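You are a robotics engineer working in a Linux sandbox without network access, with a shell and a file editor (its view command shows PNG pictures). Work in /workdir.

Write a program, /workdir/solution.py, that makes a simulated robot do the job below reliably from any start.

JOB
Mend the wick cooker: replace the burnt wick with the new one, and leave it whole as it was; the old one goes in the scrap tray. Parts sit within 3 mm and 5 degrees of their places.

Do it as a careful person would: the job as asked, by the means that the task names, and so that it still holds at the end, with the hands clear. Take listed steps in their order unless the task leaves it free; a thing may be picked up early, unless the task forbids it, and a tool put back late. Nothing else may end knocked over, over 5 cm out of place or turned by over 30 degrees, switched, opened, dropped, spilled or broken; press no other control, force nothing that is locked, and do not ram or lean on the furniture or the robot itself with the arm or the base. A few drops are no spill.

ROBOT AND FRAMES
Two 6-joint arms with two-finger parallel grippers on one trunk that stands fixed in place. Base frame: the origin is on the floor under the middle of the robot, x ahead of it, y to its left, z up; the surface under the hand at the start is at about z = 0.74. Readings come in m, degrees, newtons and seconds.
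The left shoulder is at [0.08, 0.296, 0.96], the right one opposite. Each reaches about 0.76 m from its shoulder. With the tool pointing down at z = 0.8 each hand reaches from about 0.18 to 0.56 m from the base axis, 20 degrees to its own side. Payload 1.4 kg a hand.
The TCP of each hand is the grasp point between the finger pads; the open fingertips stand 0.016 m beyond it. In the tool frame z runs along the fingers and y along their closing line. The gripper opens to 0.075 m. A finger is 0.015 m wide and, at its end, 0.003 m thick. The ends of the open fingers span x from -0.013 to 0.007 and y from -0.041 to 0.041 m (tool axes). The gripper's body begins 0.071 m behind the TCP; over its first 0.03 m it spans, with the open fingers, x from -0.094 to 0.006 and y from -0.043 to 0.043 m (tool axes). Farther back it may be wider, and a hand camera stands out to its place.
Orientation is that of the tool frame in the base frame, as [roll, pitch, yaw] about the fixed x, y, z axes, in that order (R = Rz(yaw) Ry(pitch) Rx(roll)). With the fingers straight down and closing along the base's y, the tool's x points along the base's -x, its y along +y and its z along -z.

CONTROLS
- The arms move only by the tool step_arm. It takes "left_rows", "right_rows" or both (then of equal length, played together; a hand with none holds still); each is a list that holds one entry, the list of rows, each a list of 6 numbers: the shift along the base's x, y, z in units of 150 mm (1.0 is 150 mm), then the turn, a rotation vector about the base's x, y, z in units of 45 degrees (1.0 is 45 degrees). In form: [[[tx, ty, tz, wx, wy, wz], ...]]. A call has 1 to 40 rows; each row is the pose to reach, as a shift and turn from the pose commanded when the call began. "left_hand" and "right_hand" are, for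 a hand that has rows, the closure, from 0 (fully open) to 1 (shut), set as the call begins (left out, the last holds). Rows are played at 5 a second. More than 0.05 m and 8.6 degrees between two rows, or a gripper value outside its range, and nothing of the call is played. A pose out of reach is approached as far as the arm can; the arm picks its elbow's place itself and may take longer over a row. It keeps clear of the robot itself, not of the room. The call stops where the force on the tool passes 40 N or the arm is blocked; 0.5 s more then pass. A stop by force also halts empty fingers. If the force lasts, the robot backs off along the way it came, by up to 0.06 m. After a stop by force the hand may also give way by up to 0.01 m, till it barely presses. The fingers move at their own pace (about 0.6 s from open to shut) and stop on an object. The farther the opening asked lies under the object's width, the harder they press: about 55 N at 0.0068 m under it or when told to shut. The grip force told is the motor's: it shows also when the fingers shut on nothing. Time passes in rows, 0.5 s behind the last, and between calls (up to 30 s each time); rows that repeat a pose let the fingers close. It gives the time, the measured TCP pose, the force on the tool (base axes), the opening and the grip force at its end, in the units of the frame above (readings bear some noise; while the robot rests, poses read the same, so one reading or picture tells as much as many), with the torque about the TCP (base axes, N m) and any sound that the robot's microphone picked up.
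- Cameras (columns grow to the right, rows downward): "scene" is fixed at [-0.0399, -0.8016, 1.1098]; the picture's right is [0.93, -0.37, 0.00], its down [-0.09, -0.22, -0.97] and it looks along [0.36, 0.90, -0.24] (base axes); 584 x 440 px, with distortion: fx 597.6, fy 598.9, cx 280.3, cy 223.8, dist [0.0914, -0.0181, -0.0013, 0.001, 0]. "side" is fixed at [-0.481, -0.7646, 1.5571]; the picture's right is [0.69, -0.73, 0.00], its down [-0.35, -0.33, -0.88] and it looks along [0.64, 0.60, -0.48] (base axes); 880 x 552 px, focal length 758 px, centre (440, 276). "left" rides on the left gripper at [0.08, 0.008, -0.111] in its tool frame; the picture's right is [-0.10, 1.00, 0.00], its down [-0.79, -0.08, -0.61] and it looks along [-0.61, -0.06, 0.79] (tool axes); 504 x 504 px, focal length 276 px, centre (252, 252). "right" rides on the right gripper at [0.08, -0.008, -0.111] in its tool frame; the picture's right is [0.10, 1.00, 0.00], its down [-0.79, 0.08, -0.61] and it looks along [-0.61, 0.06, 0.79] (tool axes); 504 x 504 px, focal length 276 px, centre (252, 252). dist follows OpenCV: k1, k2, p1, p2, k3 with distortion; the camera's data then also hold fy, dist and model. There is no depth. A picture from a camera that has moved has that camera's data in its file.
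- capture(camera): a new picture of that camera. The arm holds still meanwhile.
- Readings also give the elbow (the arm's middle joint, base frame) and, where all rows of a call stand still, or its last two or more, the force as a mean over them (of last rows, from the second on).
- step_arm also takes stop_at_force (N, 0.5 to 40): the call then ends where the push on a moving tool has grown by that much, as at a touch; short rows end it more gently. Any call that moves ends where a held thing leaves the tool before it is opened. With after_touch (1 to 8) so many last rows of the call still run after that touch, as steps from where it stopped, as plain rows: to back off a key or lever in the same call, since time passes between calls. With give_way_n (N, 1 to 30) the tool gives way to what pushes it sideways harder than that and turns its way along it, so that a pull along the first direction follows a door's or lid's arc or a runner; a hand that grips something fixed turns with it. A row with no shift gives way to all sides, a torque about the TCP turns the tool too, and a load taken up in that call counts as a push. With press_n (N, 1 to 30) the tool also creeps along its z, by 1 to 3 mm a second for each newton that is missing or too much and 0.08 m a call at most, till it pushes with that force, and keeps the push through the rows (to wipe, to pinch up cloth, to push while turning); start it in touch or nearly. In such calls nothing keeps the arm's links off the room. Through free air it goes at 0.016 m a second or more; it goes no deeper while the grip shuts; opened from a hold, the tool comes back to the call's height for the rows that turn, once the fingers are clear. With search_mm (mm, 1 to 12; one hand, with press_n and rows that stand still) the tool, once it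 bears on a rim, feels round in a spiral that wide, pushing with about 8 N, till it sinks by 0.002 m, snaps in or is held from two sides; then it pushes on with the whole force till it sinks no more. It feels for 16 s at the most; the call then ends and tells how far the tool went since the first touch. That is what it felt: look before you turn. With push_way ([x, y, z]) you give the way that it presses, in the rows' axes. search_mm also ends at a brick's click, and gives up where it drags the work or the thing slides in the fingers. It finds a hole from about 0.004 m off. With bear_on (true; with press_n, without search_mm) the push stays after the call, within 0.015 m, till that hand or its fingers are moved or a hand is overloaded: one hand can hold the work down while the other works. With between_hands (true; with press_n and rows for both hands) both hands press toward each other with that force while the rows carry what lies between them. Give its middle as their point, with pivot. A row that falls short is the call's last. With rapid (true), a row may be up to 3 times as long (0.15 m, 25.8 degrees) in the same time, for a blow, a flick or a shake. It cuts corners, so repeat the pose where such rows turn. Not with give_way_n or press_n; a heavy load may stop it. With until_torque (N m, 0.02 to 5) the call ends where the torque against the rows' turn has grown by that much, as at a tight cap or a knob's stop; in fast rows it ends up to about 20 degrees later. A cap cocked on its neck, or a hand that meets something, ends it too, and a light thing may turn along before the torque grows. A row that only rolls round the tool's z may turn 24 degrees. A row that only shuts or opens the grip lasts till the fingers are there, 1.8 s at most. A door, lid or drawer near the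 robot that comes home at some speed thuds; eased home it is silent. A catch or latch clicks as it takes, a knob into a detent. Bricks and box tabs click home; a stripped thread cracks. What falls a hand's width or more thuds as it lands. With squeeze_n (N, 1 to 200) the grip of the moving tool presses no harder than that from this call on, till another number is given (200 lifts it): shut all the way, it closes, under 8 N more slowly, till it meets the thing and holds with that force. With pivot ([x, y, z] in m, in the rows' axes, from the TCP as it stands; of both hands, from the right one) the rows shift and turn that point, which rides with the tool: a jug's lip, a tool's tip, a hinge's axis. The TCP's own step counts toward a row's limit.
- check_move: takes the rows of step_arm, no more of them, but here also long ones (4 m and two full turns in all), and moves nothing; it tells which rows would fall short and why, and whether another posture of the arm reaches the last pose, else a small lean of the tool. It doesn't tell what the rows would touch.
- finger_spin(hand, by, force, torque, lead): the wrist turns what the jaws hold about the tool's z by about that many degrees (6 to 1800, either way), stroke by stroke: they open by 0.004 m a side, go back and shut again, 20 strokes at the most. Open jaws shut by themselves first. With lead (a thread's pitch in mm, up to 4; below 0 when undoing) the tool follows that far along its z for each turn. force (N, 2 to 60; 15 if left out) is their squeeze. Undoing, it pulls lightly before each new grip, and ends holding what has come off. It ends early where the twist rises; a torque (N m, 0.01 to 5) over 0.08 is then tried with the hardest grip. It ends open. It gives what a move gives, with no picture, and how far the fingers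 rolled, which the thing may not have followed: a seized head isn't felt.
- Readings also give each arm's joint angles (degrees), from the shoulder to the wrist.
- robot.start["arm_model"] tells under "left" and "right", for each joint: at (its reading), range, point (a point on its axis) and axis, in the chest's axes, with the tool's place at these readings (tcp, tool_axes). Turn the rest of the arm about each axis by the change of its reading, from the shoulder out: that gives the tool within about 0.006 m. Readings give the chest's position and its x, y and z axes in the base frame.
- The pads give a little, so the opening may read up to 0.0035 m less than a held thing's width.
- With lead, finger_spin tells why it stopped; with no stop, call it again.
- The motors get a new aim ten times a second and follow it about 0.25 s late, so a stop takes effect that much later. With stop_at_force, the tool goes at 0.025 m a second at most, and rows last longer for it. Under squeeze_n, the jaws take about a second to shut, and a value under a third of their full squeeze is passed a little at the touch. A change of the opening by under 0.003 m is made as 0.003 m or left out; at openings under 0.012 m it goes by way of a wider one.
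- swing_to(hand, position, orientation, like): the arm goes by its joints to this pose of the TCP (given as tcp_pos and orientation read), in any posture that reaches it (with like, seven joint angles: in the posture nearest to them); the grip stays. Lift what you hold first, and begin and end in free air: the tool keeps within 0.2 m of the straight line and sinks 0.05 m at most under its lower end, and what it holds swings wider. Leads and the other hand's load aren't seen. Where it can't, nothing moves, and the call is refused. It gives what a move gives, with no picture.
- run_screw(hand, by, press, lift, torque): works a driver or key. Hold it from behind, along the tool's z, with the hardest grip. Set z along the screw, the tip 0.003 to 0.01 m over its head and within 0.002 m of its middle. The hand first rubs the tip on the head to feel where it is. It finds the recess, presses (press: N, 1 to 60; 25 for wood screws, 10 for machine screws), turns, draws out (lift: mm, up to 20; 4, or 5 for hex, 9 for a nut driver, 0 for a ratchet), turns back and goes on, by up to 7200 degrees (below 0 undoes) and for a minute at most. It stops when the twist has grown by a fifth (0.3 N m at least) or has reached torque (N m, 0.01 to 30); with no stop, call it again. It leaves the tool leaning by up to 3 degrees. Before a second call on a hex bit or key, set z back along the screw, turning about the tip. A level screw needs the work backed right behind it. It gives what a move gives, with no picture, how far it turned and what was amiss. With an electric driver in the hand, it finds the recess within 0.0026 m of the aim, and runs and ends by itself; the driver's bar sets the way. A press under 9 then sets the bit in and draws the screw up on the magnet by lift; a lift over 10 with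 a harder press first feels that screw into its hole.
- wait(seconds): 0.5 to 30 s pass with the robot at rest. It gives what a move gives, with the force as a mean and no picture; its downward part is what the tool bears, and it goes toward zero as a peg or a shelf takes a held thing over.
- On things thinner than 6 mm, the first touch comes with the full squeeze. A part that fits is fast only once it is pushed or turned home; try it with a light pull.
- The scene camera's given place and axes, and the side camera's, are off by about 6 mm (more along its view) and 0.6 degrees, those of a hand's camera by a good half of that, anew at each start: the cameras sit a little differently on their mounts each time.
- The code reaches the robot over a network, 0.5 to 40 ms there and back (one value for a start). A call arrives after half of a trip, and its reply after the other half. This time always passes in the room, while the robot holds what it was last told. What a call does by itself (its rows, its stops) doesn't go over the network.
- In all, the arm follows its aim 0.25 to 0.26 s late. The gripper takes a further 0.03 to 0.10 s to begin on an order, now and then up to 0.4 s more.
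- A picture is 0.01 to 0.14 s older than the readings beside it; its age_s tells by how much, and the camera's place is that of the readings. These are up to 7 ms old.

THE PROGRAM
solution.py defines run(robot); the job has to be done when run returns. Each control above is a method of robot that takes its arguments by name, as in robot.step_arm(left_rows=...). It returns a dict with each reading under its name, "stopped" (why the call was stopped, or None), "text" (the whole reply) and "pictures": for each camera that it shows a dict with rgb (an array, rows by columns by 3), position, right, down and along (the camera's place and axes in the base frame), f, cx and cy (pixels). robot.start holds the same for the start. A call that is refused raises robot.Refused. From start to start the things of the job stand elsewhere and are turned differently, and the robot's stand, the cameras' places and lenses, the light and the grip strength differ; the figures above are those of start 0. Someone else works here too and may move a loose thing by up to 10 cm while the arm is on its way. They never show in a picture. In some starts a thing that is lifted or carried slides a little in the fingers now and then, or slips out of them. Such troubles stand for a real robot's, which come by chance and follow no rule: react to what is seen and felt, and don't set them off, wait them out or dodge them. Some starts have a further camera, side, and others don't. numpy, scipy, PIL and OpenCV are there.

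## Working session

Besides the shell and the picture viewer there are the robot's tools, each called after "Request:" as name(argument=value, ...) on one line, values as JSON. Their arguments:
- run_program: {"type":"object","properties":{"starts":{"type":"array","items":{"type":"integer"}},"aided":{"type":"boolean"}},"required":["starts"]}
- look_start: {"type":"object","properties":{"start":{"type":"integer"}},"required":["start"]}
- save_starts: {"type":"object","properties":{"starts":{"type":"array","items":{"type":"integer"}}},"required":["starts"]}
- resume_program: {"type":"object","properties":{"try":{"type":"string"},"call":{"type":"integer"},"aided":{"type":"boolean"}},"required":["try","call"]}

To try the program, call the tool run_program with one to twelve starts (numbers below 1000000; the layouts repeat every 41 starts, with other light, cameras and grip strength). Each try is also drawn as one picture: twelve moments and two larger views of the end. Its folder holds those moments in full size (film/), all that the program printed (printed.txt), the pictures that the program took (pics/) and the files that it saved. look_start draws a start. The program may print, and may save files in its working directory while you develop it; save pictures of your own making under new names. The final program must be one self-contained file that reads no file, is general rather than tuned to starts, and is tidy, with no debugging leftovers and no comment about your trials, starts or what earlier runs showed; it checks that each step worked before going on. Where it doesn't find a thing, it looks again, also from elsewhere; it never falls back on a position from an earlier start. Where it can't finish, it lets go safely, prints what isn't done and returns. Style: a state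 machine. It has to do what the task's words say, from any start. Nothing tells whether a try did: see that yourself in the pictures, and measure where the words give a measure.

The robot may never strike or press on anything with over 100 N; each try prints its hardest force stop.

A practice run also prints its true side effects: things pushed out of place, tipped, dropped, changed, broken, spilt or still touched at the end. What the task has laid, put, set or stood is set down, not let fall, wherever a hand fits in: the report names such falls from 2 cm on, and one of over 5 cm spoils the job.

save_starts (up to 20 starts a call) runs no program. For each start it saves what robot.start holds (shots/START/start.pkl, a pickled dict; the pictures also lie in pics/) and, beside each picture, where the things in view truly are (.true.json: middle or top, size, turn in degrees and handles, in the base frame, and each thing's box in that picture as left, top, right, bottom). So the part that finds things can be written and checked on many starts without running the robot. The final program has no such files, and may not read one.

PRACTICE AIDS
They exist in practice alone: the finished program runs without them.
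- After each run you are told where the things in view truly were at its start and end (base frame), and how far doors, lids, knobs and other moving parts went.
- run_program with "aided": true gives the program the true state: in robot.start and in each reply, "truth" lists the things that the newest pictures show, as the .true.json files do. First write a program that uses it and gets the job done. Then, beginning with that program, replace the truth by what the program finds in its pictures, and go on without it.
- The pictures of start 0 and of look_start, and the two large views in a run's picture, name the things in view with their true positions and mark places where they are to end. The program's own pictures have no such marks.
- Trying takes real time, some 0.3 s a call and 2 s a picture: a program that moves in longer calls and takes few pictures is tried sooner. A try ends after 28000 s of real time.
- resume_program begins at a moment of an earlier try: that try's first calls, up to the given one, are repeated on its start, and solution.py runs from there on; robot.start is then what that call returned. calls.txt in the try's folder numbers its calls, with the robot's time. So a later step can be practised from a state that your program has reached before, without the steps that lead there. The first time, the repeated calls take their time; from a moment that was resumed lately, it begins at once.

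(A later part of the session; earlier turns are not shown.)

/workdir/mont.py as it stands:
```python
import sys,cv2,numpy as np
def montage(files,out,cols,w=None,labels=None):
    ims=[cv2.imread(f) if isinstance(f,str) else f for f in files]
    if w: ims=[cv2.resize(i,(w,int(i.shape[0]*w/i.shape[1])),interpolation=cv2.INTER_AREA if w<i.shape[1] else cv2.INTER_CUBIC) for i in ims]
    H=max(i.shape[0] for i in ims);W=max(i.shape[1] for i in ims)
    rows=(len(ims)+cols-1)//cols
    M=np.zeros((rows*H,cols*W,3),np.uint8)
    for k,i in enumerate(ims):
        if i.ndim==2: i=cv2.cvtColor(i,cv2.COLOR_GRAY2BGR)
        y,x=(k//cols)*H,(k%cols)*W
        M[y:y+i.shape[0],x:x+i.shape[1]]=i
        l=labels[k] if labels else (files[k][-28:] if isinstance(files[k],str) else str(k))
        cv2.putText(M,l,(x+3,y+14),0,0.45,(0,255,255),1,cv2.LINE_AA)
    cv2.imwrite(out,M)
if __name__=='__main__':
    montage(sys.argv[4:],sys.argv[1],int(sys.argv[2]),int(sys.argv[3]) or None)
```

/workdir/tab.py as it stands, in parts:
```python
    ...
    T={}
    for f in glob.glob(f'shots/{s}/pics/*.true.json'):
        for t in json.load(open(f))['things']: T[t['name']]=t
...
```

```bash
cd /workdir; ls runs/004_start0 runs/004_start0/pics | head -60; cut -c1-400 runs/004_start0/printed.txt | head -130
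```

```text
runs/004_start0:
calls.txt
film
film.png
pics
printed.txt
rec.pkl
solution.py

runs/004_start0/pics:
000_left.json
000_left.png
000_right.json
000_right.png
000_scene.json
000_scene.png
000_side.json
000_side.png
002_left.json
002_left.png
005_left.json
005_left.png
009_left.json
009_left.png
012_left.json
012_left.png
015_left.json
015_left.png
019_left.json
019_left.png
023_left.json
023_left.png
026_left.json
026_left.png
118_right.json
118_right.png
121_right.json
121_right.png
124_right.json
124_right.png
/workdir/runs/004_start0 ['.link', 'solution.py', 'printed.txt', 'pics'] True 2
[{'name': 'wick cooker', 'centre': [0.351, 0.197, 0.816], 'size': [0.19, 0.205, 0.152], 'yaw': -120.0, 'tilt': 0, 'foot_top_z': [0.74, 0.892]}, {'name': 'new wick', 'centre': [0.327, 0.008, 0.765], 'size': [0.056, 0.056, 0.05], 'yaw': -27.0, 'tilt': 0, 'foot_top_z': [0.74, 0.79]}, {'name': 'burner chimney', 'centre': [0.358, 0.193, 0.844], 'size': [0.078, 0.078, 0.099], 'yaw': -120.0, 'tilt': 0, '
left go [0.308 0.193 1.02 ] err mm [-0.9 -1.1 -2. ] deg [-0.4  1.9  1. ] F [4.5, -1.0, 3.1] t 1.6
0.9239397048950195 dict_keys(['stopped', 'text', 'time_s', 'left_tcp_pos', 'left_orientation', 'left_wrist_force', 'left_moment', 'left_opening', 'left_grasp_force', 'left_joint angles', 'left_elbow', 'right_tcp_pos', 'right_orientation', 'right_wrist_force', 'right_moment', 'right_opening', 'right_grasp_force', 'right_joint angles', 'right_elbow', "left joints allow a turn about the tool's z of",
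time_s: 1.6
left_tcp_pos: [0.3071, 0.1919, 1.018]
left_orientation: [-179.0, 13.3, 161.5]
left_wrist_force: [4.5, -1.0, 3.1]
left_moment: [0.02, 0.08, 0.02]
left_opening: 0.075
left_grasp_force: 0.0
left_joint angles: [22.9, -2.6, 0.0, 97.7, 71.6, 90.1, 4.3]
left_elbow: [0.067, 0.2971, 1.224]
right_tcp_pos: [0.3989, -0.2971, 0.8828]
right_orientation: [-179.9, 0.9, -178.4]
right_wrist_force: [0.0, -0.4, 0.0]
right_moment: [-0.01, 0.01, 0.04]
right_opening: 0.075
right_grasp_force: 0.1
right_joint angles: [0.6, 26.5, 0.0, 94.0, 58.6, 90.1, -1.0]
right_elbow: [0.198, -0.2979, 1.196]
left joints allow a turn about the tool's z of: [130.0, -120.0]
chest position: [-0.0001, -0.0001, 0.9602]
chest axes: [[1.0, 0.0, 0.0], [0.0, 1.0, 0.0], [0.0, 0.0, 1.0]]
0.47747206687927246 dict_keys(['stopped', 'text', 'taken', 'truth', 'pictures']) taken
left go [0.358 0.193 0.98 ] err mm [-2.2 -2.1 -1.6] deg [ 0.5  0.2 -0.8] F [3.4, -1.9, 1.6] t 2.9
left go [0.358 0.193 0.98 ] err mm [ 0.7  0.8 -0.4] deg [ 0.3 -0.3 -0.2] F [3.9, -1.8, 1.8] t 3.9
left go [0.358 0.193 0.95 ] err mm [-1.7  1.1  3.6] deg [ 0.2 -0.5 -0.1] F [1.8, -0.8, 1.9] t 4.8
left go [0.358 0.193 0.95 ] err mm [1.3 0.4 3.6] deg [-0.1 -1.3 -0.1] F [1.7, -1.5, 1.8] t 5.8
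left go [0.358 0.193 0.97 ] err mm [ 2.4 -0.3 -4.3] deg [-0.6 -1.5 -0.4] F [-5.3, 1.9, -1.6] t 7.3
left go [0.358 0.193 0.97 ] err mm [-0.2  0.6  1.3] deg [-0.1  0.  -0.2] F [-5.9, 1.3, -2.6] t 8.3
left go [0.378 0.193 0.97 ] err mm [-3.5 -1.4 -2.4] deg [-1.2 -3.2  0.3] F [-7.2, 2.0, -2.7] t 9.2
left go [0.378 0.193 0.97 ] err mm [-5.8 -0.9 -0.9] deg [-1.  -2.6  0.3] F [-5.5, 1.0, -3.3] t 10.1
left go [0.358 0.193 0.96 ] err mm [-2.7  2.7 -5.2] deg [-0.6  3.5 -0.2] F [3.4, 0.0, 1.5] t 12.4
left go [0.358 0.193 0.96 ] err mm [ 0.3 -0.6 -1. ] deg [-0.1 -0.   0.4] F [4.5, -2.1, 1.5] t 13.4
left go [0.358 0.193 0.96 ] err mm [1.7 0.9 2.3] deg [-1.8 -1.3  1.3] F [-4.2, -0.4, -2.7] t 16.5
left go [0.358 0.193 0.96 ] err mm [-0.8  0.5  0.5] deg [-1.1  0.4  0. ] F [-3.6, 1.4, -2.0] t 17.5
left go [0.338 0.193 0.95 ] err mm [-0.5 -1.6  0.2] deg [ 1.   2.1 -2. ] F [4.2, 0.4, 1.4] t 19.6
left go [0.338 0.193 0.95 ] err mm [0.2 0.1 0.2] deg [-0.2  0.1  0.5] F [3.7, -0.6, 3.0] t 20.6
left go [0.358 0.193 1.   ] err mm [ 2.7 -2.3  0. ] deg [-0.9 -3.1  0.8] F [-3.2, 0.0, -2.0] t 21.9
[0.5 0.  0. ] [-2.4  0.9 -1.5] [ 0.3  0.8 -0. ] [-3.3, 1.2, -3.0]
[0.5 0.  0. ] [0.5 0.7 0.2] [0. 0. 0.] [-4.6, 0.8, -3.8]
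[0.5 0.  0. ] [ 1.2 -0.4  0.2] [ 0.   0.1 -0. ] [-4.0, 0.8, -3.7]
[-0.5  0.   0. ] [0.  0.1 0.1] [-0.  -0.1  0. ] [-3.1, 0.4, -2.9]
[-0.5  0.   0. ] [0.1 0.  0.1] [0. 0. 0.] [-3.6, 0.6, -2.6]
[-0.5  0.   0. ] [0.1 0.  0.1] [0. 0. 0.] [-2.3, 0.5, -1.4]
[0.  0.5 0. ] [-0.2  0.1  0.1] [ 0.   0.1 -0. ] [-2.7, 0.3, -2.2]
[0.  0.5 0. ] [0.1 0.1 0.1] [ 0.1 -0.   0. ] [-3.0, -0.4, -3.7]
[0.  0.5 0. ] [0.1 1.  0. ] [0. 0. 0.] [-1.8, 0.5, -1.9]
[ 0.  -0.5  0. ] [0.1 0.  0.1] [0. 0. 0.] [-2.6, 0.8, -3.2]
[ 0.  -0.5  0. ] [0.1 0.  0.1] [0. 0. 0.] [-2.7, 0.6, -2.8]
[ 0.  -0.5  0. ] [-0.1 -0.4  0.1] [-0.  -0.1  0. ] [-2.9, 1.6, -1.7]
[0.  0.  0.5] [-0.1 -0.1  0.1] [ 0.   0.1 -0.1] [-3.5, 0.7, -1.7]
[0.  0.  0.5] [0.2 0.4 0.1] [ 0.  -0.   0.1] [-2.9, 0.1, -2.0]
[0.  0.  0.5] [-0.1 -0.4  0. ] [0. 0. 0.] [-3.1, 1.1, -2.5]
[ 0.   0.  -0.5] [0.1 0.  0.1] [-0.  -0.1  0. ] [-2.8, 0.8, -3.0]
[ 0.   0.  -0.5] [0.1 0.3 0.1] [0. 0. 0.] [-1.8, 0.2, -2.0]
[ 0.   0.  -0.5] [0.1 0.  0. ] [0. 0. 0.] [-1.1, 0.8, -2.1]
[1. 0. 0.] [0.1 0.  0. ] [0. 0. 0.] [-3.3, 0.7, -3.1]
[1. 0. 0.] [0.1 0.  0.1] [0. 0. 0.] [-2.7, 0.6, -1.3]
[1. 0. 0.] [ 0.5  0.  -1.3] [ 0.1  0.3 -0. ] [-4.3, 1.2, -3.7]
[-1.  0.  0.] [0.  0.  0.2] [-0.  -0.1  0. ] [-2.7, 0.2, -2.3]
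[-1.  0.  0.] [-0.1 -0.3  0.1] [0. 0. 0.] [-1.8, 0.3, -1.8]
[-1.  0.  0.] [ 0.  -0.2  0.1] [ 0.   0.  -0.1] [-0.4, 0.8, -1.8]
[0. 1. 0.] [0.2 0.5 0.1] [-0.  -0.   0.1] [-1.0, -0.5, -1.2]
[0. 1. 0.] [0.  0.2 0. ] [ 0.1 -0.   0. ] [-0.9, -0.2, -0.8]
[0. 1. 0.] [0.5 1.4 0.1] [0. 0. 0.] [-0.9, -0.6, -1.4]
[ 0. -1.  0.] [-0.1 -0.2  0. ] [0. 0. 0.] [-1.0, 0.1, -0.7]
[ 0. -1.  0.] [-0.3 -0.5  0.1] [-0.  -0.  -0.1] [-0.4, -0.1, -1.8]
[ 0. -1.  0.] [-0.1 -0.4  0. ] [ 0.  -0.  -0.1] [-1.1, -0.1, -1.2]
[0. 0. 1.] [0.2 0.3 0.1] [-0.   0.   0.1] [-2.0, 0.3, -1.7]
[0. 0. 1.] [-0.5 -0.2  0. ] [ 0.   0.1 -0.1] [-1.6, 1.0, -2.2]
[0. 0. 1.] [-0.6  0.6  0. ] [0.1 0.2 0.1] [-2.1, 0.8, -1.9]
[ 0.  0. -1.] [ 0.  -0.2  0. ] [ 0.1 -0.1 -0.1] [-1.2, -0.2, -1.9]
[ 0.  0. -1.] [0.2 0.3 0.1] [-0.1  0.   0.1] [-1.2, 0.0, -1.1]
[ 0.  0. -1.] [-0.2 -0.4  0. ] [-0.   0.  -0.1] [-0.7, 0.4, -0.6]
[2. 0. 0.] [0.2 0.2 0. ] [ 0.  -0.   0.1] [-1.9, 1.1, -2.5]
[2. 0. 0.] [0.4 0.6 0. ] [-0.   0.   0.1] [-3.4, 0.8, -1.9]
[2. 0. 0.] [ 0.6 -0.1 -1.6] [0.2 0.3 0. ] [-4.1, 0.7, -3.1]
[-2.  0.  0.] [ 0.  -0.2  0.2] [-0.1  0.  -0. ] [-1.6, 0.5, -2.7]
[-2.  0.  0.] [ 0.  -0.2  0.1] [0. 0. 0.] [-0.9, 1.1, -1.1]
[-2.  0.  0.] [-0.3 -0.6  0.1] [-0.  -0.1 -0.1] [-0.5, 0.1, -0.9]
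[0. 2. 0.] [0.  0.7 0.2] [-0.   0.   0.1] [-0.2, 0.3, -0.7]
[0. 2. 0.] [0.1 0.4 0. ] [ 0.1 -0.   0. ] [0.6, -0.8, -1.0]
[0. 2. 0.] [0.7 2.1 0. ] [ 0.1 -0.   0. ] [0.1, -0.8, 0.2]
[ 0. -2.  0.] [0. 0. 0.] [0. 0. 0.] [-0.1, -1.0, -1.0]
[ 0. -2.  0.] [-0.3 -1.2  0. ] [-0.   0.  -0.1] [0.3, -0.6, -1.2]
[ 0. -2.  0.] [-0.1 -0.4  0.1] [ 0.   0.  -0.1] [0.3, 1.2, -0.8]
[0. 0. 2.] [0.  0.  0.2] [0. 0. 0.] [0.1, 1.0, -1.0]
[0. 0. 2.] [-0.1  0.   0.1] [0. 0. 0.] [-1.0, 0.9, -2.4]
[0. 0. 2.] [-1.2  0.3  0.7] [ 0.1  0.3 -0. ] [-1.8, 2.4, -2.9]
[ 0.  0. -2.] [0.  0.  0.1] [ 0.  -0.  -0.1] [-0.6, 1.5, -1.3]
[ 0.  0. -2.] [ 0.  -0.1  0. ] [0. 0. 0.] [-0.1, 0.1, -2.0]
[ 0.  0. -2.] [ 0.  -0.1  0. ] [0. 0. 0.] [-0.3, 0.3, 0.1]
[4. 0. 0.] [ 0.2  0.1 -0.1] [0. 0. 0.] [-2.2, 1.4, -1.3]
[4. 0. 0.] [ 1.4  0.9 -2.3] [0.2 0.5 0.2] [-4.0, 1.8, -2.1]
[4. 0. 0.] [ 2.5 -0.5 -0.7] [0.1 0.2 0.1] [-5.1, 0.9, -2.2]
[-4.  0.  0.] [-0.1 -0.2  0.3] [0. 0. 0.] [-1.7, 0.7, -2.3]
[-4.  0.  0.] [-0.1 -0.8  0.1] [-0.  -0.1 -0.2] [1.8, -0.5, 0.3]
[-4.  0.  0.] [-0.3 -0.4  0.1] [-0.  -0.  -0.1] [3.5, -1.5, 1.6]
[0. 4. 0.] [-0.3  1.5  2.1] [-0.1 -0.4  0.3] [3.8, -2.0, 1.9]
[0. 4. 0.] [-0.6  4.7 -1.6] [0.3 0.2 0.1] [3.2, -2.1, 2.3]
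[0. 4. 0.] [0.5 3.7 1.1] [ 0.1 -0.3  0.1] [3.4, -2.2, 2.3]
[ 0. -4.  0.] [-0.2 -1.4  0. ] [ 0.   0.1 -0.2] [2.8, -0.7, 2.1]
[ 0. -4.  0.] [-0.9 -2.1 -0.1] [ 0.   0.  -0.3] [3.0, -1.1, 0.6]
[ 0. -4.  0.] [-1.2 -3.7 -0.1] [-0.2  0.1 -0.3] [1.4, -0.2, 0.6]
[0. 0. 4.] [-0.5 -1.1  0.3] [0. 0. 0.] [-0.8, 1.3, -2.0]
[0. 0. 4.] [-0.9  0.1 -0.1] [-0.   0.2 -0. ] [-1.6, 1.7, -3.3]
[0. 0. 4.] [ 1.5 -0.4  6.8] [-0.1 -0.4 -0. ] [-1.5, 0.8, -3.3]
[ 0.  0. -4.] [-0.3 -0.1 -0.1] [0. 0. 0.] [0.7, 0.4, 0.3]
[ 0.  0. -4.] [ 0.   0.  -0.1] [0. 0. 0.] [1.2, 0.2, 1.8]
[ 0.  0. -4.] [-2.2  0.6 -3.2] [0.2 0.6 0. ] [2.3, -0.9, 2.8]
left go [0.3  0.35 1.  ] err mm [ 6.3  1.8 -1.1] deg [ 0.7 -1.3  1.1] F [1.6, 0.4, 0.6] t 91.0
right go [ 0.35 -0.25  0.95] err mm [ 6.7 -3.9  0.9] deg [-0.7 -0.3 -1.8] F [4.5, -0.4, 0.9] t 93.4
right go [0.327 0.008 0.9  ] err mm [-15.3  -7.   -1.5] deg [-0.3  1.5  2.9] F [-2.6, -3.3, -0.6] t 95.9
right go [0.327 0.008 0.9  ] err mm [-1.3  2.2  1.4] deg [ 0.2 -0.1  0.3] F [-3.5, -4.2, -0.5] t 96.8
right go [0.327 0.008 0.83 ] err mm [ 8.9 12.8  9.1] deg [ 1.2 -1.2 -0.1] F [1.1, 0.9, 1.3] t 98.2
right go [0.327 0.008 0.83 ] err mm [-0.3  1.8 -3.8] deg [-0.3  0.1 -0.1] F [0.0, 2.3, 1.6] t 99.2
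right go [0.327 0.008 0.83 ] err mm [-0.3  0.5  5.8] deg [ 1.7 -1.5  0.5] F [-6.0, -5.8, 2.3] t 100.7
right go [0.327 0.008 0.83 ] err mm [-3.7 -2.8  5.7] deg [-0.4  0.7  0.4] F [-6.0, -6.7, 4.8] t 101.7
{'stopped': None, 'text': 'right hand would fall short: row 1 (row 1: joint 4 at its end (1 is at the shoulder); short by 0.35 m and 0.0 degrees; no clear posture reaches the last pose from here)', 'right hand would fall short': 'row 1 (row 1: joint 4 at its end (1 is at the shoulder); short by 0.35 m and 0.0 degrees; no clear posture reaches the last pose from here)', 'truth': [{'name': 'wick coo
```

View /workdir/runs/004_start0/film.png

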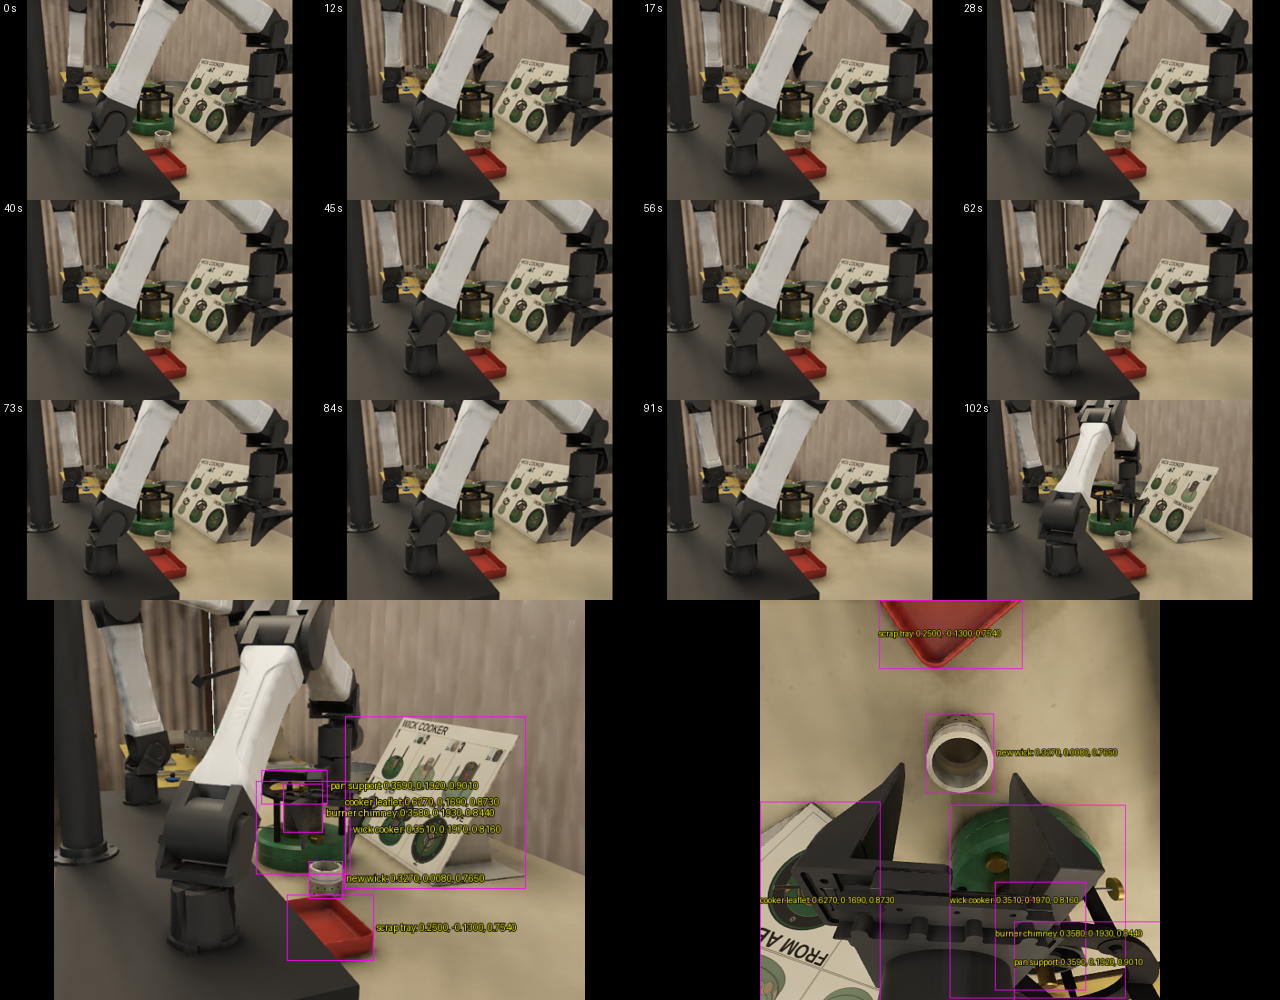

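```bash
cd /workdir; python3 mont.py v/a.png 3 600 $(for s in 005_left 009_left 012_left 019_left 026_left 121_right; do echo runs/004_start0/pics/$s.png; done)
```

```text
(no output)
```

View /workdir/v/a.png

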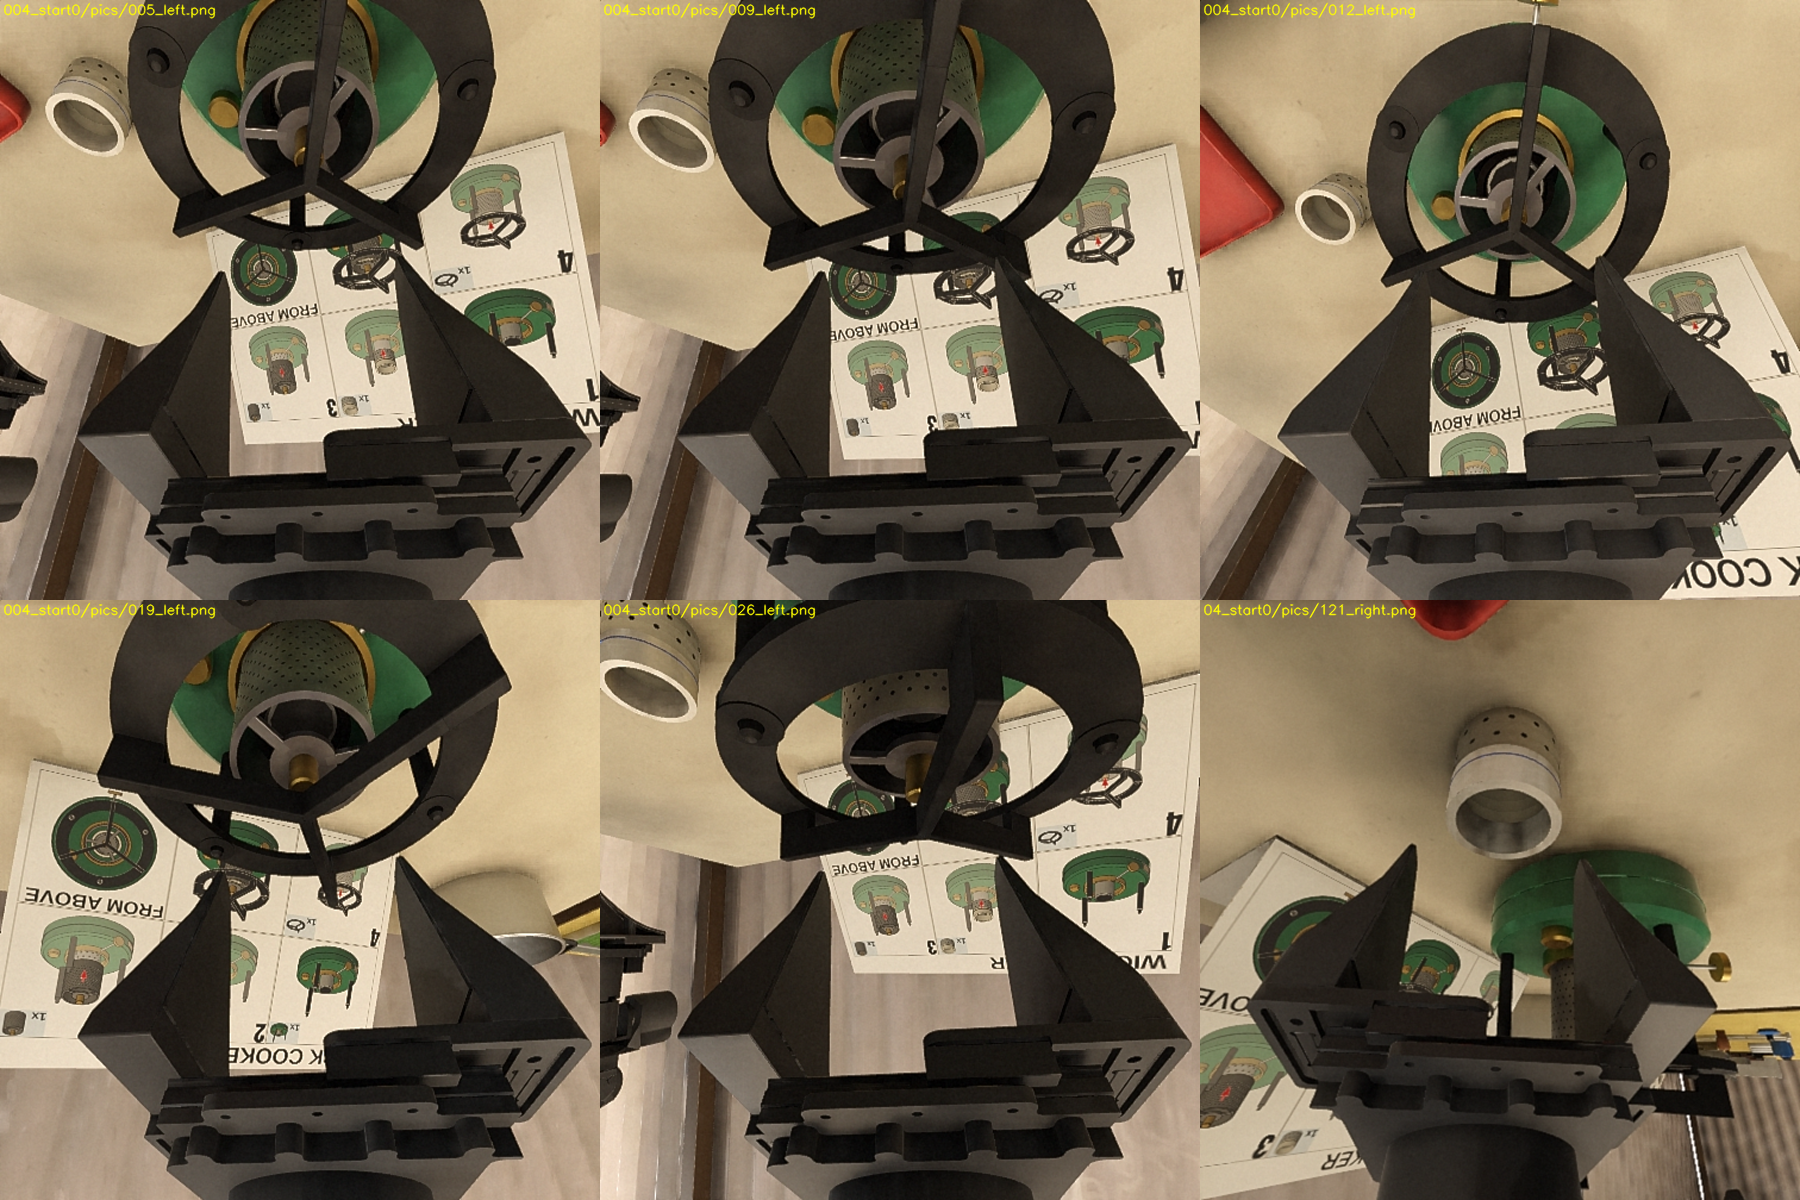

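```bash
cd /workdir; cat >> mont.py <<'E'
def crop(f,x0,y0,x1,y1,s,g=0.6):
    i=(cv2.imread(f) if isinstance(f,str) else f)[y0:y1,x0:x1]
    i=(255*(i/255.)**g).astype(np.uint8)
    return cv2.resize(i,None,fx=s,fy=s,interpolation=cv2.INTER_CUBIC)
E
python3 - <<'E'
from mont import *
p='runs/004_start0/pics/'
montage([crop(p+'026_left.png',80,0,480,240,3.5,.5),crop(p+'009_left.png',60,0,460,240,3.5,.5)],'v/a.png',1)
E
```

```text
(no output)
```

View /workdir/v/a.png

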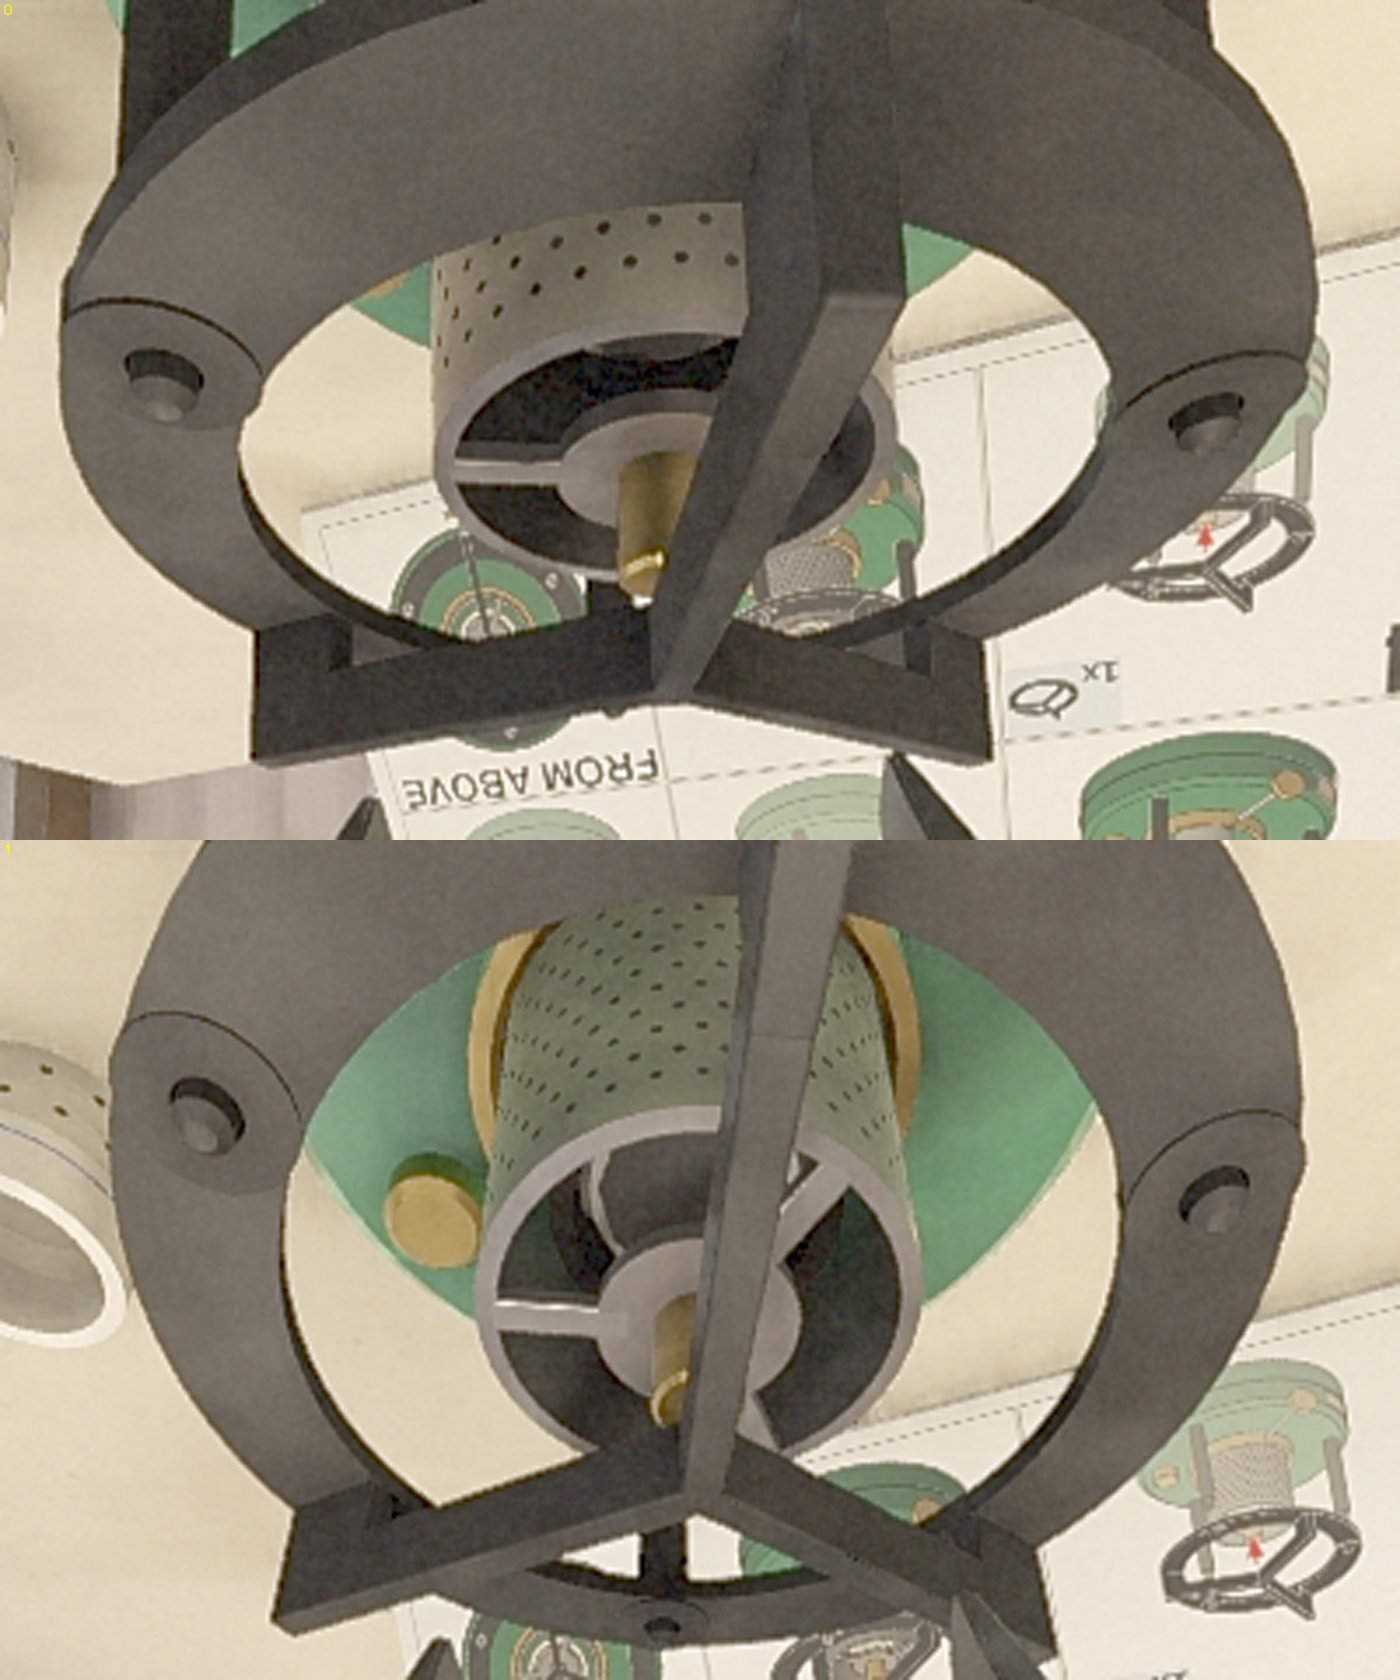

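```bash
cd /workdir; mkdir -p src; cat > src/10_geom.py <<'E'
# ---------------------------------------------------------------- geometry

UP = np.array([0.0, 0.0, 1.0])


def rot(vector):
    return cv2.Rodrigues(np.asarray(vector, float))[0]


def rotvec(matrix):
    return Rotation.from_matrix(matrix[:3, :3]).as_rotvec()


def rot_z(degrees):
    return rot(UP * np.radians(degrees))


def unit(v):
    return v / np.maximum(np.linalg.norm(v, axis=-1, keepdims=True), 1e-12)


def pose(position=(0, 0, 0), rotation=None):
    T = np.eye(4)
    T[:3, 3] = position
    if rotation is not None:
        T[:3, :3] = rotation
    return T


def inverse(T):
    return pose(-T[:3, :3].T @ T[:3, 3], T[:3, :3].T)


def apply(T, points):
    return np.asarray(points, float) @ T[:3, :3].T + T[:3, 3]


def shifted(T, shift):
    return pose(T[:3, 3] + shift, T[:3, :3])


def nudged(T, step):
    """T shifted by step[:3] and turned about its own origin by step[3:], in the outer axes."""
    return pose(T[:3, 3] + step[:3], rot(step[3:]) @ T[:3, :3])


def difference(A, B):
    """The step that nudges B onto A."""
    return np.r_[A[:3, 3] - B[:3, 3], rotvec(A[:3, :3] @ B[:3, :3].T)]


def wrap(angle, period=360.0):
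    return (angle + period / 2) % period - period / 2


def bearing(v):
    return float(np.degrees(np.arctan2(v[1], v[0])))


def angle_between(a, b):
    return float(np.degrees(np.arctan2(np.linalg.norm(np.cross(a, b)), a @ b)))


def swing(a, b):
    """The shortest rotation that takes direction a to direction b."""
    return rot(unit(np.cross(a, b)) * np.radians(angle_between(a, b)))


def polar(radius, degrees, z=0.0):
    a = np.radians(degrees)
    return np.array([radius * np.cos(a), radius * np.sin(a), z])

E
cat > src/20_shape.py <<'E'
# ---------------------------------------------------------------- shapes

class Shape:
    """A rigid thing as its creases, its round walls (for outlines) and the solids that hide things."""

    SPACING = 0.003
    SKIN = 0.0003

    def __init__(self):
        self.points, self.tangents = np.zeros((0, 3)), np.zeros((0, 3))
        self.walls, self.tubes, self.hulls = [], [], []

    def crease(self, points, tangents):
        self.points = np.vstack([self.points, points])
        self.tangents = np.vstack([self.tangents, np.broadcast_to(tangents, points.shape)])

    def line(self, a, b):
        a, b = np.asarray(a, float), np.asarray(b, float)
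        n = max(1, round(np.linalg.norm(b - a) / self.SPACING))
        self.crease(a + np.outer((np.arange(n) + 0.5) / n, b - a), unit(b - a))

    def circle(self, radius, z, frame=np.eye(4)):
        n = max(8, round(2 * np.pi * radius / self.SPACING))
        a = 2 * np.pi * (np.arange(n) + 0.5) / n
        self.crease(apply(frame, np.c_[radius * np.cos(a), radius * np.sin(a), np.full(n, z)]),
                    np.c_[-np.sin(a), np.cos(a), np.zeros(n)] @ frame[:3, :3].T)

    def wall(self, r0, z0, r1, z1, frame=np.eye(4), bore=0.0):
        """A cylinder or cone about the frame's z, solid down to the bore."""
        self.walls.append((frame, r0, z0, r1, z1, max(1, round((z1 - z0) / self.SPACING * 1.5))))
        self.tubes.append((inverse(frame), bore, min(r0, r1), z0, z1))

    def tube(self, bore, radius, z0, z1, frame=np.eye(4)):
        self.wall(radius, z0, radius, z1, frame, bore)
        for r in (bore, radius):
            if r > 0:
                self.circle(r, z0, frame)
                self.circle(r, z1, frame)

    def hull(self, corners):
        self.hulls.append(np.unique(ConvexHull(corners).equations.round(7), axis=0))

    def box(self, low, high, frame=np.eye(4)):
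        corners = apply(frame, list(itertools.product(*zip(low, high))))
        for i, j in itertools.combinations(range(8), 2):
            if i ^ j in (1, 2, 4):
                self.line(corners[i], corners[j])
        self.hull(corners)

    def edges(self, eye):
        """Points and tangents of all creases and of the outlines seen from the eye (own frame)."""
        points, tangents = [self.points], [self.tangents]
        for frame, r0, z0, r1, z1, n in self.walls:
            e = apply(inverse(frame), eye)
            cosine = (r0 + (e[2] - z0) * (r1 - r0) / (z1 - z0)) / max(np.hypot(e[0], e[1]), 1e-6)
            if abs(cosine) >= 1:
                continue
            along = (np.arange(n) + 0.5) / n
            for side in (-1, 1):
                angle = bearing(e) + side * np.degrees(np.arccos(cosine))
                a, b = apply(frame, [polar(r0, angle, z0), polar(r1, angle, z1)])
                points.append(a + np.outer(along, b - a))
                tangents.append(np.tile(unit(b - a), (n, 1)))
        return np.vstack(points), np.vstack(tangents)

    def hides(self, eye, points):
        """Which of the points this shape hides from the eye (all in its own frame)."""
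        hidden = np.zeros(len(points), bool)
        skin = self.SKIN
        with np.errstate(divide="ignore", invalid="ignore"):
            for frame, bore, radius, z0, z1 in self.tubes:
                e = apply(frame, eye)
                d = apply(frame, points) - e
                ta, tb = (z0 + skin - e[2]) / d[:, 2], (z1 - skin - e[2]) / d[:, 2]
                enter, leave = np.maximum(np.minimum(ta, tb), 0), np.minimum(np.maximum(ta, tb), 1)
                a = d[:, 0] ** 2 + d[:, 1] ** 2
                middle = -(d[:, :2] @ e[:2]) / a
                miss = e[:2] @ e[:2] - middle ** 2 * a
                half = np.sqrt(((radius - skin) ** 2 - miss) / a)
                enter, leave = np.maximum(enter, middle - half), np.minimum(leave, middle + half)
                hit = enter < leave
                if bore > 0:
                    half = np.sqrt(((bore + skin) ** 2 - miss) / a)
                    hit &= ~((enter > middle - half) & (leave < middle + half))
                hidden |= hit
            for planes in self.hulls:
                outside = planes[:, :3] @ eye + planes[:, 3] + skin
                rate = (points - eye) @ planes[:, :3].T
                t = -outside / rate
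                enter = np.where(rate < 0, t, 0).max(axis=1, initial=0)
                leave = np.where(rate >= 0, t, 1).min(axis=1, initial=1)
                hidden |= enter < leave
        return hidden

E
cat > src/30_view.py <<'E'
# ---------------------------------------------------------------- pictures and fitting

class View:
    """A picture with its camera. Things are placed in the frame in which the camera is read."""

    def __init__(self, picture, blockers=()):
        self.rgb = np.ascontiguousarray(picture["rgb"][:, :, :3], np.uint8)
        self.height, self.width = self.rgb.shape[:2]
        u, _, vt = np.linalg.svd(np.array([picture[k] for k in ("right", "down", "along")], float).T)
        self.camera = pose(picture["position"], u @ vt)
        self.focal = np.array([picture["f"], picture.get("fy") or picture["f"]], float)
        self.centre = np.array([picture["cx"], picture["cy"]], float) - 0.5
        self.dist = None if picture.get("dist") is None else np.array(picture["dist"], float)
        self.blockers = list(blockers)
        self.smooth = cv2.GaussianBlur(self.rgb.astype(np.float32), (0, 0), 0.6)

    @property
    def eye(self):
        return self.camera[:3, 3]

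    def project(self, points):
        c = (points - self.eye) @ self.camera[:3, :3]
        xy = c[..., :2] / np.maximum(c[..., 2:], 1e-3)
        if self.dist is not None:
            k1, k2, p1, p2, k3 = self.dist
            x, y = xy[..., 0], xy[..., 1]
            r2 = np.minimum(x * x + y * y, 2.0)
            gain = 1 + r2 * (k1 + r2 * (k2 + r2 * k3))
            xy = np.stack([x * gain + 2 * p1 * x * y + p2 * (r2 + 2 * x * x),
                           y * gain + 2 * p2 * x * y + p1 * (r2 + 2 * y * y)], axis=-1)
        return xy * self.focal + self.centre

    def rays(self, pixels):
        xy = (np.asarray(pixels, float).reshape(-1, 2) - self.centre) / self.focal
        if self.dist is not None:
            xy = cv2.undistortPoints(xy[:, None], np.eye(3), self.dist)[:, 0]
        return unit(np.c_[xy, np.ones(len(xy))] @ self.camera[:3, :3].T)

    def at_height(self, pixels, z):
        d = self.rays(pixels)
        return self.eye + d * ((z - self.eye[2]) / np.minimum(d[:, 2:], -0.02))

    def inside(self, pixels, margin=2):
        return ((pixels >= margin) & (pixels <= np.array([self.width, self.height]) - 1 - margin)).all(axis=-1)

    def sees(self, points, others=()):
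        """Which points lie in the picture with none of the placed shapes before them."""
        seen = self.inside(self.project(points)) & ((points - self.eye) @ self.camera[:3, 2] > 0.02)
        for shape, place in (*others, *self.blockers):
            back = inverse(place)
            seen[seen] = ~shape.hides(apply(back, self.eye), apply(back, points[seen]))
        return seen

    def sample(self, pixels, image=None):
        pixels = np.asarray(pixels, np.float32)
        grid = pixels.reshape(len(pixels), -1, 2)
        values = cv2.remap(self.smooth if image is None else image, grid[..., 0], grid[..., 1],
                           cv2.INTER_LINEAR, borderMode=cv2.BORDER_REPLICATE)
        return values.reshape(pixels.shape[:-1] + values.shape[2:])

    def outline(self, shape, place, others=()):
        """The visible edge points of a placed shape (own frame), their pixels and pixel normals."""
        points, tangents = shape.edges(apply(inverse(place), self.eye))
        keep = np.flatnonzero(self.sees(apply(place, points), [(shape, place), *others]))
        points, tangents = points[keep], tangents[keep]
        pixels = self.project(apply(place, points))
        along = self.project(apply(place, points + 1e-4 * tangents)) - pixels
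        return points, pixels, unit(along)[:, ::-1] * [1, -1], keep

    def edge_candidates(self, pixels, normals, reach, count=4):
        """Offsets along each normal at which the picture has an edge, and how clear each is (0 to 1)."""
        steps = np.arange(-reach - 1.5, reach + 1.6, 0.5)
        line = pixels[:, None] + steps[None, :, None] * normals[:, None]
        side = (normals[:, ::-1] * [1, -1])[:, None]
        before, middle, after = (self.sample(line + k * side) for k in (-1.2, 0, 1.2))
        profile = (before + middle + after) / 3
        across = np.linalg.norm(profile[:, 2:] - profile[:, :-2], axis=-1)
        lengthwise = np.linalg.norm(after - before, axis=-1)[:, 1:-1] / 2.4
        level = profile[:, 1:-1].mean(axis=-1)
        a, b, c = across[:, :-2], across[:, 1:-1], across[:, 2:]
        strength = np.maximum(b - 1.5 * lengthwise[:, 1:-1], 0) / (3 + 0.06 * level[:, 1:-1])
        strength *= (b > a) & (b >= c) & (b > 0.4 * maximum_filter1d(across, 11, axis=1)[:, 1:-1])
        offsets = steps[2:-2] + 0.25 * (a - c) / np.minimum(a - 2 * b + c, -1e-6)
        best = np.argsort(-strength, axis=1)[:, :count]
        strength = np.take_along_axis(strength, best, 1)
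        offsets = np.clip(np.take_along_axis(offsets, best, 1), -reach - 1, reach + 1)
        return offsets, strength ** 2 / (1 + strength ** 2)

E
cat > src/00_head.py <<'E'
import itertools

import cv2
import numpy as np
from scipy.ndimage import maximum_filter1d
from scipy.spatial import ConvexHull
from scipy.spatial.transform import Rotation

E
cat > calib.py <<'E'
import pickle,json,glob
for f in ('00_head','10_geom','20_shape','30_view'): exec(open(f'src/{f}.py').read())
D=dict(R=95,zb=2,zs=25,zc=45,Rt=88,zt=50,cro=46,cri=41,cz=65,legR=78,legr=6,legz=140,pinr=3,pinz=149,pint=1.2,
  a0=90,a1=210,a2=330,capR=62,capA=20,capr=10,capz=58,kr=11,k0=103,k1=110,kz=60,rodr=1.5,
  so=90,si=67,sz=5,bw=3,bz0=20,bz1=34,bR=90,fR=70,hr=4.3,
  co=39,ci=35,cH=82,hubr=17,hubz=78,knr=6,knz=99,c0=55,
  wo=28,wi=22,wH=50,w0=55,tubo=20,tubi=18,tubz=95,flr=55)
def build(D):
    m={k:v*1e-3 for k,v in D.items()}; m=type('M',(),m)
    b=Shape()
    b.wall(m.R,m.zb,m.R,m.zc); b.wall(m.R,m.zc,m.Rt,m.zt)
    b.circle(m.R,m.zb);b.circle(m.R,m.zs);b.circle(m.R,m.zc);b.circle(m.Rt,m.zt)
    b.tube(m.cri,m.cro,m.zt,m.cz)
    for a in (D['a0'],D['a1'],D['a2']):
        F=pose(polar(m.legR,a)); b.tube(0,m.legr,m.zt,m.legz,F); b.wall(m.pinr,m.legz,m.pinr,m.pinz,F); b.wall(m.pinr,m.pinz,m.pint,.152,F)
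    b.tube(0,m.capr,m.zt,m.capz,pose(polar(m.capR,D['capA'])))
    F=pose([0,0,m.kz],rot([np.pi/2,0,0])); b.tube(0,m.kr,m.k0,m.k1,F)
    b.tube(m.tubi,m.tubo,m.zt,m.tubz)
    s=Shape(); s.tube(m.si,m.so,0,m.sz)
    for a in (-90,30,150):
        F=pose(rotation=rot_z(a)); s.box([0,-m.bw,m.bz0],[m.bR,m.bw,m.bz1],F); s.box([m.fR,-m.bw,m.sz],[m.bR,m.bw,m.bz0],F)
    for a in (D['a0'],D['a1'],D['a2']): s.circle(m.hr,m.sz+.0005,pose(polar(m.legR,a)))
    c=Shape(); c.tube(m.ci,m.co,0,m.cH); c.tube(0,m.hubr,m.hubz,m.cH); c.tube(0,m.knr,m.cH,m.knz)
    w=Shape(); w.tube(m.wi,m.wo,0,m.wH)
    return dict(base=b,support=s,chimney=c,wick=w)
def gripper(op=0.075):
    g=Shape()
    for sg in(-1,1):
        y=op/2
        g.hull([[x,sg*yy,z] for x,yy,z in [(.009,y-.003,.02),(-.015,y-.003,.02),(.009,y+.006,.02),(-.015,y+.006,.02),(.01,y-.003,-.08),(-.1,y-.003,-.08),(.01,y+.03,-.08),(-.1,y+.03,-.08)]])
    g.hull(list(itertools.product((-.1,.01),(-.06,.06),(-.2,-.062))))
    return g
def tcp(st,h): return pose(st[h+'_tcp_pos'],Rotation.from_euler('xyz',st[h+'_orientation'],degrees=True).as_matrix())
def draw(view,items,s=2,g=.6,col=((0,255,255),(255,0,255),(0,0,255),(255,255,0),(0,255,0))):
    im=(255*(view.rgb[:,:,::-1]/255.)**g).astype(np.uint8); im=cv2.resize(im,None,fx=s,fy=s,interpolation=cv2.INTER_CUBIC)
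    for k,(sh,T) in enumerate(items):
        _,px,_,_=view.outline(sh,T,[it for j,it in enumerate(items) if j!=k])
        for p in px: cv2.circle(im,tuple(np.round(((p+.5)*s-.5)*16).astype(int)),12,col[k%5],-1,cv2.LINE_AA,4)
    return im
def fitcam(view,items,sched=((14,8),(10,5),(6,3),(4,1.5),(3,.8)),prior=(.02,.1)):
    """move the camera to fit"""
    C0=view.camera.copy()
    for reach,sig in sched:
        P=[];X=[];N=[]
        for k,(sh,T) in enumerate(items):
            p,px,n,_=view.outline(sh,T,[it for j,it in enumerate(items) if j!=k]); P.append(apply(T,p));X.append(px);N.append(n)
        P,X,N=map(np.vstack,(P,X,N))
        if len(P)<20: return 0,0
        off,st=view.edge_candidates(X,N,reach)
        for it in range(4):
            C=view.camera.copy(); r0=((view.project(P)-X)*N).sum(1); J=[]
            for i in range(6):
                view.camera=nudged(C,np.eye(6)[i]*1e-5); J.append((((view.project(P)-X)*N).sum(1)-r0)/1e-5)
            J=np.array(J).T; e=off-r0[:,None]; w=st*np.exp(-.5*(e/sig)**2); w/=w.sum(1,keepdims=True)+.15
            W=w.sum(1)/sig**2/4; r=(w*e).sum(1)/sig**2/4; L=np.diag([prior[0]**-2]*3+[prior[1]**-2]*3)
            view.camera=nudged(C,np.linalg.solve(J.T@(J*W[:,None])+L,J.T@r+L@difference(C0,C)))
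    return (st*(abs(e)<1)).max(1).mean(),len(P)
def truth(s):
    T={}
    for f in glob.glob(f'shots/{s}/pics/*.true.json'):
        for t in json.load(open(f))['things']: T[t['name']]=t
    return T
def assembly(S,D,t):
    B=pose([*t['burner chimney']['centre'][:2],.74],rot_z(t['wick cooker']['yaw']))
    return [(S['base'],B),(S['support'],B@pose([0,0,D['legz']*1e-3])),(S['chimney'],B@pose([0,0,D['c0']*1e-3]))]
E
cat > t1.py <<'E'
from calib import *
from mont import *
rec=pickle.load(open('runs/004_start0/rec.pkl','rb')); S=build(D); t=truth(0); ims=[]
for r in rec:
    if r['tag']=='cap' and 'left' in r['pictures']:
        v=View(r['pictures']['left'],[(gripper(),tcp(r['state'],'left'))]); C=v.camera.copy(); it=assembly(S,D,t)
        q=fitcam(v,it,((25,14),(20,10),(14,8),(10,5),(6,3),(4,1.5),(3,.8))); d=difference(v.camera,C); print(q,np.round(d[:3]*1e3,1),np.round(np.degrees(d[3:]),1))
        ims.append(draw(v,it)[:600,100:900])
montage(ims[:6],'v/a.png',2)
E
python3 t1.py
```

```text
(np.float32(0.589009), 1758) [ 0.7 -3.3 -2. ] [-2.   2.4  0.9]
(np.float32(0.5536962), 1316) [ 2.  -4.1 -2.3] [-1.7  2.8 -0.1]
(np.float32(0.4723197), 1251) [ 1.1 -3.1 -2.3] [-1.7  2.6 -0.1]
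(np.float32(0.57873756), 1620) [ 0.9 -3.4 -3.4] [-2.   1.7  1.4]
(np.float32(0.6465309), 1699) [ 0.7 -3.2 -3.6] [-2.1  1.5  1.9]
(np.float32(0.5257315), 1314) [ 5.2 -0.9 -0.9] [-2.2  2.5  0.5]
(np.float32(0.49660617), 1237) [-2.5 -2.1 -4.8] [-1.3  2.3  0.6]
(np.float32(0.33504233), 1014) [-0.4  0.9 -6.5] [-1.7  1.4 -1.6]
```

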